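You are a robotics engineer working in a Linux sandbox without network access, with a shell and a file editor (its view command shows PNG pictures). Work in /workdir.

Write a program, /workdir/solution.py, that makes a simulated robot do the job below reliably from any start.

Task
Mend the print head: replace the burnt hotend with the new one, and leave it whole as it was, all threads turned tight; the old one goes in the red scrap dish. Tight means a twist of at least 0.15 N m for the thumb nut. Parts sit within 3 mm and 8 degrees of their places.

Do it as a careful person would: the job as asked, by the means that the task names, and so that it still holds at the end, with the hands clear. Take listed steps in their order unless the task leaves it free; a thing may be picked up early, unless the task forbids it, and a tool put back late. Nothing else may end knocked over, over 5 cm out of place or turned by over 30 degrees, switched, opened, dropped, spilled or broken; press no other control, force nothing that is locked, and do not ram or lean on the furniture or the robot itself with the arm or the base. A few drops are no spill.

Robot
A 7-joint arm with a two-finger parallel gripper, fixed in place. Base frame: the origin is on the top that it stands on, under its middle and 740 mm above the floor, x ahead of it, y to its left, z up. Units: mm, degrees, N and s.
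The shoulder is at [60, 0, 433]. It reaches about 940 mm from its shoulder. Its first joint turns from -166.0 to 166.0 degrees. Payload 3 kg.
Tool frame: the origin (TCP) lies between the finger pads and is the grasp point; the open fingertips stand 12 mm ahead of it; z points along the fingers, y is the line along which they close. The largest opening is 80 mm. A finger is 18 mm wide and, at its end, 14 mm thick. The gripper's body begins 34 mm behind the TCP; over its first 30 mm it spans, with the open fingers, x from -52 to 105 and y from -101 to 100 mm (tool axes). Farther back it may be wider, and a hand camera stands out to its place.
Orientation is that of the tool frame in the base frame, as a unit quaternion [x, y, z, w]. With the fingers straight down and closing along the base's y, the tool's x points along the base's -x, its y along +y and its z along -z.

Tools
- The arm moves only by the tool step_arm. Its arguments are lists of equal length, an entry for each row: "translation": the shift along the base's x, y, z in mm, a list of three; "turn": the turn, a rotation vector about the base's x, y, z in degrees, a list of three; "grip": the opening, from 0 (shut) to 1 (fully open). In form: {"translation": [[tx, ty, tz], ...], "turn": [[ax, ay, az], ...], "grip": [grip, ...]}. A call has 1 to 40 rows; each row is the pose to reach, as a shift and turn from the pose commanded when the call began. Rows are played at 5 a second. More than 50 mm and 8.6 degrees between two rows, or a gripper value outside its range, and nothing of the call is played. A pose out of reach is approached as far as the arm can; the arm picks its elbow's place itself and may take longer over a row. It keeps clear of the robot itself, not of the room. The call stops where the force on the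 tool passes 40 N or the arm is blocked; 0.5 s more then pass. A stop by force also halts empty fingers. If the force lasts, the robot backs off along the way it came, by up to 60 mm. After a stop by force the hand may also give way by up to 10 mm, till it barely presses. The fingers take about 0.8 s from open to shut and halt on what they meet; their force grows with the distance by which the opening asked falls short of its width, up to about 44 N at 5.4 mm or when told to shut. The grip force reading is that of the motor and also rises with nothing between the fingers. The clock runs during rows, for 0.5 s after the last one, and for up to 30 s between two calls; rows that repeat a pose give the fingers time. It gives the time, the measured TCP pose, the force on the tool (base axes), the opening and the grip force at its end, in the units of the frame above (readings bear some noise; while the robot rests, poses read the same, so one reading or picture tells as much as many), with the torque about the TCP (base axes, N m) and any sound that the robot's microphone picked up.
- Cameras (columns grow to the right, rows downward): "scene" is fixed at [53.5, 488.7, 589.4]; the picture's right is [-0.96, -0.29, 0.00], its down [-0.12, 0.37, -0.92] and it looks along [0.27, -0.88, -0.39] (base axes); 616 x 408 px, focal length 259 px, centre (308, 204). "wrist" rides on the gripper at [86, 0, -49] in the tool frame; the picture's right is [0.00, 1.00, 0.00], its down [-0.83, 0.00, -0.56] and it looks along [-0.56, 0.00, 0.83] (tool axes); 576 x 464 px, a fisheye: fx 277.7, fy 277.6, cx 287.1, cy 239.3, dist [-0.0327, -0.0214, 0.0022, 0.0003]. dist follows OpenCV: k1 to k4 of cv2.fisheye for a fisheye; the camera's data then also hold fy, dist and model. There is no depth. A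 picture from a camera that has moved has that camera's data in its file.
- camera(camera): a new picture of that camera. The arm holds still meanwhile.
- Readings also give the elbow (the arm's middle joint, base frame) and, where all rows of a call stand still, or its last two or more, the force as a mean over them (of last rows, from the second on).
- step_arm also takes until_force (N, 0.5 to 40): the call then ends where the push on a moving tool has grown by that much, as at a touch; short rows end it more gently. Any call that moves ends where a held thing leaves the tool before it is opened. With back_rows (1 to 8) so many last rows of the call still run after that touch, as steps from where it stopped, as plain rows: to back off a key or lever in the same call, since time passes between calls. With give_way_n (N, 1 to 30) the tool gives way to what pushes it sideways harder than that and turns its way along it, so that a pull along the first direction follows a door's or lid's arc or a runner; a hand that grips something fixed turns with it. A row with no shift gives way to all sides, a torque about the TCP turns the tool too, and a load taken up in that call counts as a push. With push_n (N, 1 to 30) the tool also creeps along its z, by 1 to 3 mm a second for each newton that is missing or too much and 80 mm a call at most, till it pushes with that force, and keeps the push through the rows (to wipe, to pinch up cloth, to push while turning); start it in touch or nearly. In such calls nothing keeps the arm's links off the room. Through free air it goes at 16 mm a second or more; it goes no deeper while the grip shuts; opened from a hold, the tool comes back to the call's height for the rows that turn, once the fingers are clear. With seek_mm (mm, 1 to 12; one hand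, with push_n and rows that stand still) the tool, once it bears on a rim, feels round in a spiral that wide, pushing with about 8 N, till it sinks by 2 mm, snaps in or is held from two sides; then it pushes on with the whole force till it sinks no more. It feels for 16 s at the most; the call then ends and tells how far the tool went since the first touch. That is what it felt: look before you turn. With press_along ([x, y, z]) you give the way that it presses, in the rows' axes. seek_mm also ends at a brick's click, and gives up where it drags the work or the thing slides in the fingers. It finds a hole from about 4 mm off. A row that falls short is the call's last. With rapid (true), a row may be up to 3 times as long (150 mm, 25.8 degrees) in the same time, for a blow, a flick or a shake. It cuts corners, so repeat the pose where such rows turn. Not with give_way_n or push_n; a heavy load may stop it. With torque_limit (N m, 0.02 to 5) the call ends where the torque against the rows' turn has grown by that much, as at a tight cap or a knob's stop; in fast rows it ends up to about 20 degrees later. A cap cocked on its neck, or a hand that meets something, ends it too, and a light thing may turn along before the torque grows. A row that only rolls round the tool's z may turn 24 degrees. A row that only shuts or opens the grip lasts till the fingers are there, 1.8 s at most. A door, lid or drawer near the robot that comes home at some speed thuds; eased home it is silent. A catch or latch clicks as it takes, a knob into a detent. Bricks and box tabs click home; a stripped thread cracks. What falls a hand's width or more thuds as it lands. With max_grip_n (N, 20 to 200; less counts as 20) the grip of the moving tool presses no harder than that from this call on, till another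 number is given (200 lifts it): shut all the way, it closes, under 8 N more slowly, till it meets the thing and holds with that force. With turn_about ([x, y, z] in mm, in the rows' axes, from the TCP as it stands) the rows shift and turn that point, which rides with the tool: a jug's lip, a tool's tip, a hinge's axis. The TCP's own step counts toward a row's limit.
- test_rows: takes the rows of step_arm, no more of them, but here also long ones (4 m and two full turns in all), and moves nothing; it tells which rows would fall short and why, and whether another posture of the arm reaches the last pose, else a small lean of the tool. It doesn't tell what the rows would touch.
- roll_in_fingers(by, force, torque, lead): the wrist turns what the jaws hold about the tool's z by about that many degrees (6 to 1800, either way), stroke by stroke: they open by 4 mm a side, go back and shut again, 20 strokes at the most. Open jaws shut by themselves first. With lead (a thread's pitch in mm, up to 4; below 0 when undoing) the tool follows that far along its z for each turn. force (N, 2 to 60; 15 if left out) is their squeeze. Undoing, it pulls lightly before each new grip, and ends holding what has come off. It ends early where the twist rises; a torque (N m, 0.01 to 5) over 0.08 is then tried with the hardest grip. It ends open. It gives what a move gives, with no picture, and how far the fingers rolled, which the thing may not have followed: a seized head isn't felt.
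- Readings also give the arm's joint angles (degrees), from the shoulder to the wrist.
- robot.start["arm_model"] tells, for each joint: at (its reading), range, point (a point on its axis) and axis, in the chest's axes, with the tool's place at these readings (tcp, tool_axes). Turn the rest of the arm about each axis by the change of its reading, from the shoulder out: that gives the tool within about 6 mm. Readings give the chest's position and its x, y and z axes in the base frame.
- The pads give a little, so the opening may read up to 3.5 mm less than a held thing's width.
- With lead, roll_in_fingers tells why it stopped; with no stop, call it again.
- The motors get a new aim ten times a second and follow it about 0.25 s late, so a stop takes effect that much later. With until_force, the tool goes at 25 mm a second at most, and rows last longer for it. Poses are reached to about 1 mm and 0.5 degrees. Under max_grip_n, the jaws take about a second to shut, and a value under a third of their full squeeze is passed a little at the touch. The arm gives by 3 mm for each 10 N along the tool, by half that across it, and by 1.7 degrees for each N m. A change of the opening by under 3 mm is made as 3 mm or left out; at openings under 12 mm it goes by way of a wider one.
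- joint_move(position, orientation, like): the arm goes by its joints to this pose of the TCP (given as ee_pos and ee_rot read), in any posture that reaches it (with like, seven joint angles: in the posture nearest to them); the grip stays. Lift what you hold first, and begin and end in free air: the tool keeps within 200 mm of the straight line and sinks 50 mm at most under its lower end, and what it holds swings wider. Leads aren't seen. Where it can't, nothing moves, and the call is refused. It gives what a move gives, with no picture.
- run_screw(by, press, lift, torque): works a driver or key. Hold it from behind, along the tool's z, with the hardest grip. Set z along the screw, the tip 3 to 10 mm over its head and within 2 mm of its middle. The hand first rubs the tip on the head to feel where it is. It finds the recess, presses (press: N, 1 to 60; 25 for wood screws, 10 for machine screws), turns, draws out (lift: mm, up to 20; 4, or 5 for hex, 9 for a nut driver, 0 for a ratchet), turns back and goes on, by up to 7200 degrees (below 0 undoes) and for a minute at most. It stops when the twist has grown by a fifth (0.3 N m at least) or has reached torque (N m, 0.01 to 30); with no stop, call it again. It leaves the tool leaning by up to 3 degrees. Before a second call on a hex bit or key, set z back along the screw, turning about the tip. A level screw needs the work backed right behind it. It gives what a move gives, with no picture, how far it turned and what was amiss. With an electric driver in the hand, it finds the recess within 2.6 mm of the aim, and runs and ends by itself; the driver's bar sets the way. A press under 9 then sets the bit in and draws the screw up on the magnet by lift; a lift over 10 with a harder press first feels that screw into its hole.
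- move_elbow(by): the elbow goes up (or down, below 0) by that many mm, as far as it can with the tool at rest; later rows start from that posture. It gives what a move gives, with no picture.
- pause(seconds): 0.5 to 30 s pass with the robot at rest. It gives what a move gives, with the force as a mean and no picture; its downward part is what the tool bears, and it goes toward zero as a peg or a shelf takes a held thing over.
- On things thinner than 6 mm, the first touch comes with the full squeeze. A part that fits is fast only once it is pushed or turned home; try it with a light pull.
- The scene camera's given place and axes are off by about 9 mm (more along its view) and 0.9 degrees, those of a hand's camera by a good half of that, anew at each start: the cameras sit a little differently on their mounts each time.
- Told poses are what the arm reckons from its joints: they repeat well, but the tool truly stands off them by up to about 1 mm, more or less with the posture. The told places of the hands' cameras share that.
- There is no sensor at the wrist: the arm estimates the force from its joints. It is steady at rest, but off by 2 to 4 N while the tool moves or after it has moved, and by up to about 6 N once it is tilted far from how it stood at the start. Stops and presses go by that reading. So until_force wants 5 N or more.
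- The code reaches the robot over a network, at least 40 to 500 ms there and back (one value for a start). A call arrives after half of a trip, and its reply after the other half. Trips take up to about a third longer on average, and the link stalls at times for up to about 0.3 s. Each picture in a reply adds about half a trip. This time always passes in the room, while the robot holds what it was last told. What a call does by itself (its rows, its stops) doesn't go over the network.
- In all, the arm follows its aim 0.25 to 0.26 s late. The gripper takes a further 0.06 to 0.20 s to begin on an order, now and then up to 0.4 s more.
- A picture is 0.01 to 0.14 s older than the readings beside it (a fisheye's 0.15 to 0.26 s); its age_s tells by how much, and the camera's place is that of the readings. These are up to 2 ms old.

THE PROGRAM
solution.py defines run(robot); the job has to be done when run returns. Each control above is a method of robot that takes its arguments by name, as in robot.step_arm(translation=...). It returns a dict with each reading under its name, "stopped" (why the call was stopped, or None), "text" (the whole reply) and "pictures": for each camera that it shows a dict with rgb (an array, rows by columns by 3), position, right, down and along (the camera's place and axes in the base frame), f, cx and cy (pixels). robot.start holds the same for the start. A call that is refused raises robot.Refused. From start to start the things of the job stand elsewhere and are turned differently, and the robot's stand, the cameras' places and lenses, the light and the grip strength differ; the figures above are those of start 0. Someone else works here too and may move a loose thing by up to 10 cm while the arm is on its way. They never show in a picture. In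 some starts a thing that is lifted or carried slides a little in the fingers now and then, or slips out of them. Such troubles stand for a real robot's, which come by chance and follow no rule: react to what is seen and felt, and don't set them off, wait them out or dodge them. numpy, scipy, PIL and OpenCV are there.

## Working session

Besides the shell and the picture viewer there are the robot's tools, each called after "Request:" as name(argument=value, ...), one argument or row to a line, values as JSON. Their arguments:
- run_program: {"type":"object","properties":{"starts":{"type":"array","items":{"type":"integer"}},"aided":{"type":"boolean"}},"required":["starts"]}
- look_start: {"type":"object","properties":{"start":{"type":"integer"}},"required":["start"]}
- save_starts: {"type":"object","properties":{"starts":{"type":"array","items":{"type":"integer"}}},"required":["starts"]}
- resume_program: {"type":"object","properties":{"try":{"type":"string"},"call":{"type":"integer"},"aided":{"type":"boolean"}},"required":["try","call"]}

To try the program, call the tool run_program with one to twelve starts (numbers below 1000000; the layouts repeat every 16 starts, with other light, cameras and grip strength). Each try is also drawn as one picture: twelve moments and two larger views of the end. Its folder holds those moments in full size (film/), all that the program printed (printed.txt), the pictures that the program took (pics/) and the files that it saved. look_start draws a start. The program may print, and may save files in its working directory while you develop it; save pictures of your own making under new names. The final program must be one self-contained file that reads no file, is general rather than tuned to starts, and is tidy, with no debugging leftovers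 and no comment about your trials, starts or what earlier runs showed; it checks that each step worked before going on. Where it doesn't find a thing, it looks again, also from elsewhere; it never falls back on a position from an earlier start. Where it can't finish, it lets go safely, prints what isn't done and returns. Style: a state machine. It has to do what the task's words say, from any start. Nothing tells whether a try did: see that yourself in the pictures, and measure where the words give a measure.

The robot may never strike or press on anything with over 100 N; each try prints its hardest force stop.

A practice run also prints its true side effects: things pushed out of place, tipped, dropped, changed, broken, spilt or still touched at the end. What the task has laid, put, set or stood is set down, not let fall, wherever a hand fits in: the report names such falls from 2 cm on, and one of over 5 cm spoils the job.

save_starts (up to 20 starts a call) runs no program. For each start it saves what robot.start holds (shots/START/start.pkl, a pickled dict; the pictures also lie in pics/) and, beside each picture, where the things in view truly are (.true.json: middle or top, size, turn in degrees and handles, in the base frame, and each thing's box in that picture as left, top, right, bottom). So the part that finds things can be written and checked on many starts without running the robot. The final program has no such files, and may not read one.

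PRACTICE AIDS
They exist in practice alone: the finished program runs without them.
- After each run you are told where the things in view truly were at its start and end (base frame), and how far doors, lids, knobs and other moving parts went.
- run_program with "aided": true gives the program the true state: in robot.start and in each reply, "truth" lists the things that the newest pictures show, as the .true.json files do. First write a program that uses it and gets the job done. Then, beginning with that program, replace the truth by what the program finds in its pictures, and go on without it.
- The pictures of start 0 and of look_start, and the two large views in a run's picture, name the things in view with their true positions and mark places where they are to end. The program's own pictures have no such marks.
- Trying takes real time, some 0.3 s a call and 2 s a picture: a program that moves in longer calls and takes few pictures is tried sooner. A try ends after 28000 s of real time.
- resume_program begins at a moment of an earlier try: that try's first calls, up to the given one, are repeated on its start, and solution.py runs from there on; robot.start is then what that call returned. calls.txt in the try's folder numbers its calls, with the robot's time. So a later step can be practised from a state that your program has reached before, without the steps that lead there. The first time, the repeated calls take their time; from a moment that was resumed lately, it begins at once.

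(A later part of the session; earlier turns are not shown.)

View /workdir/view/ends24.png

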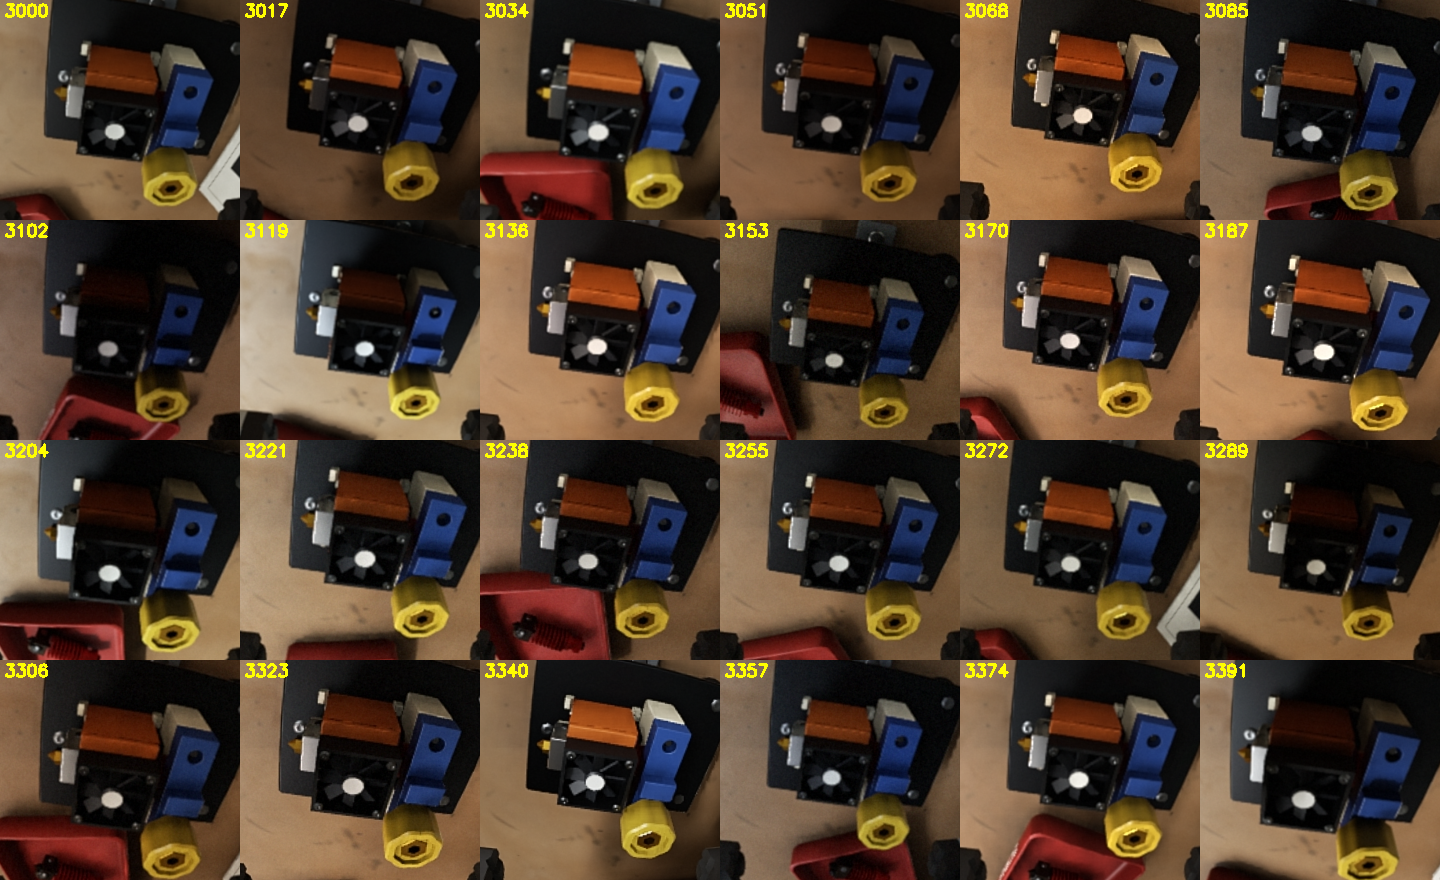

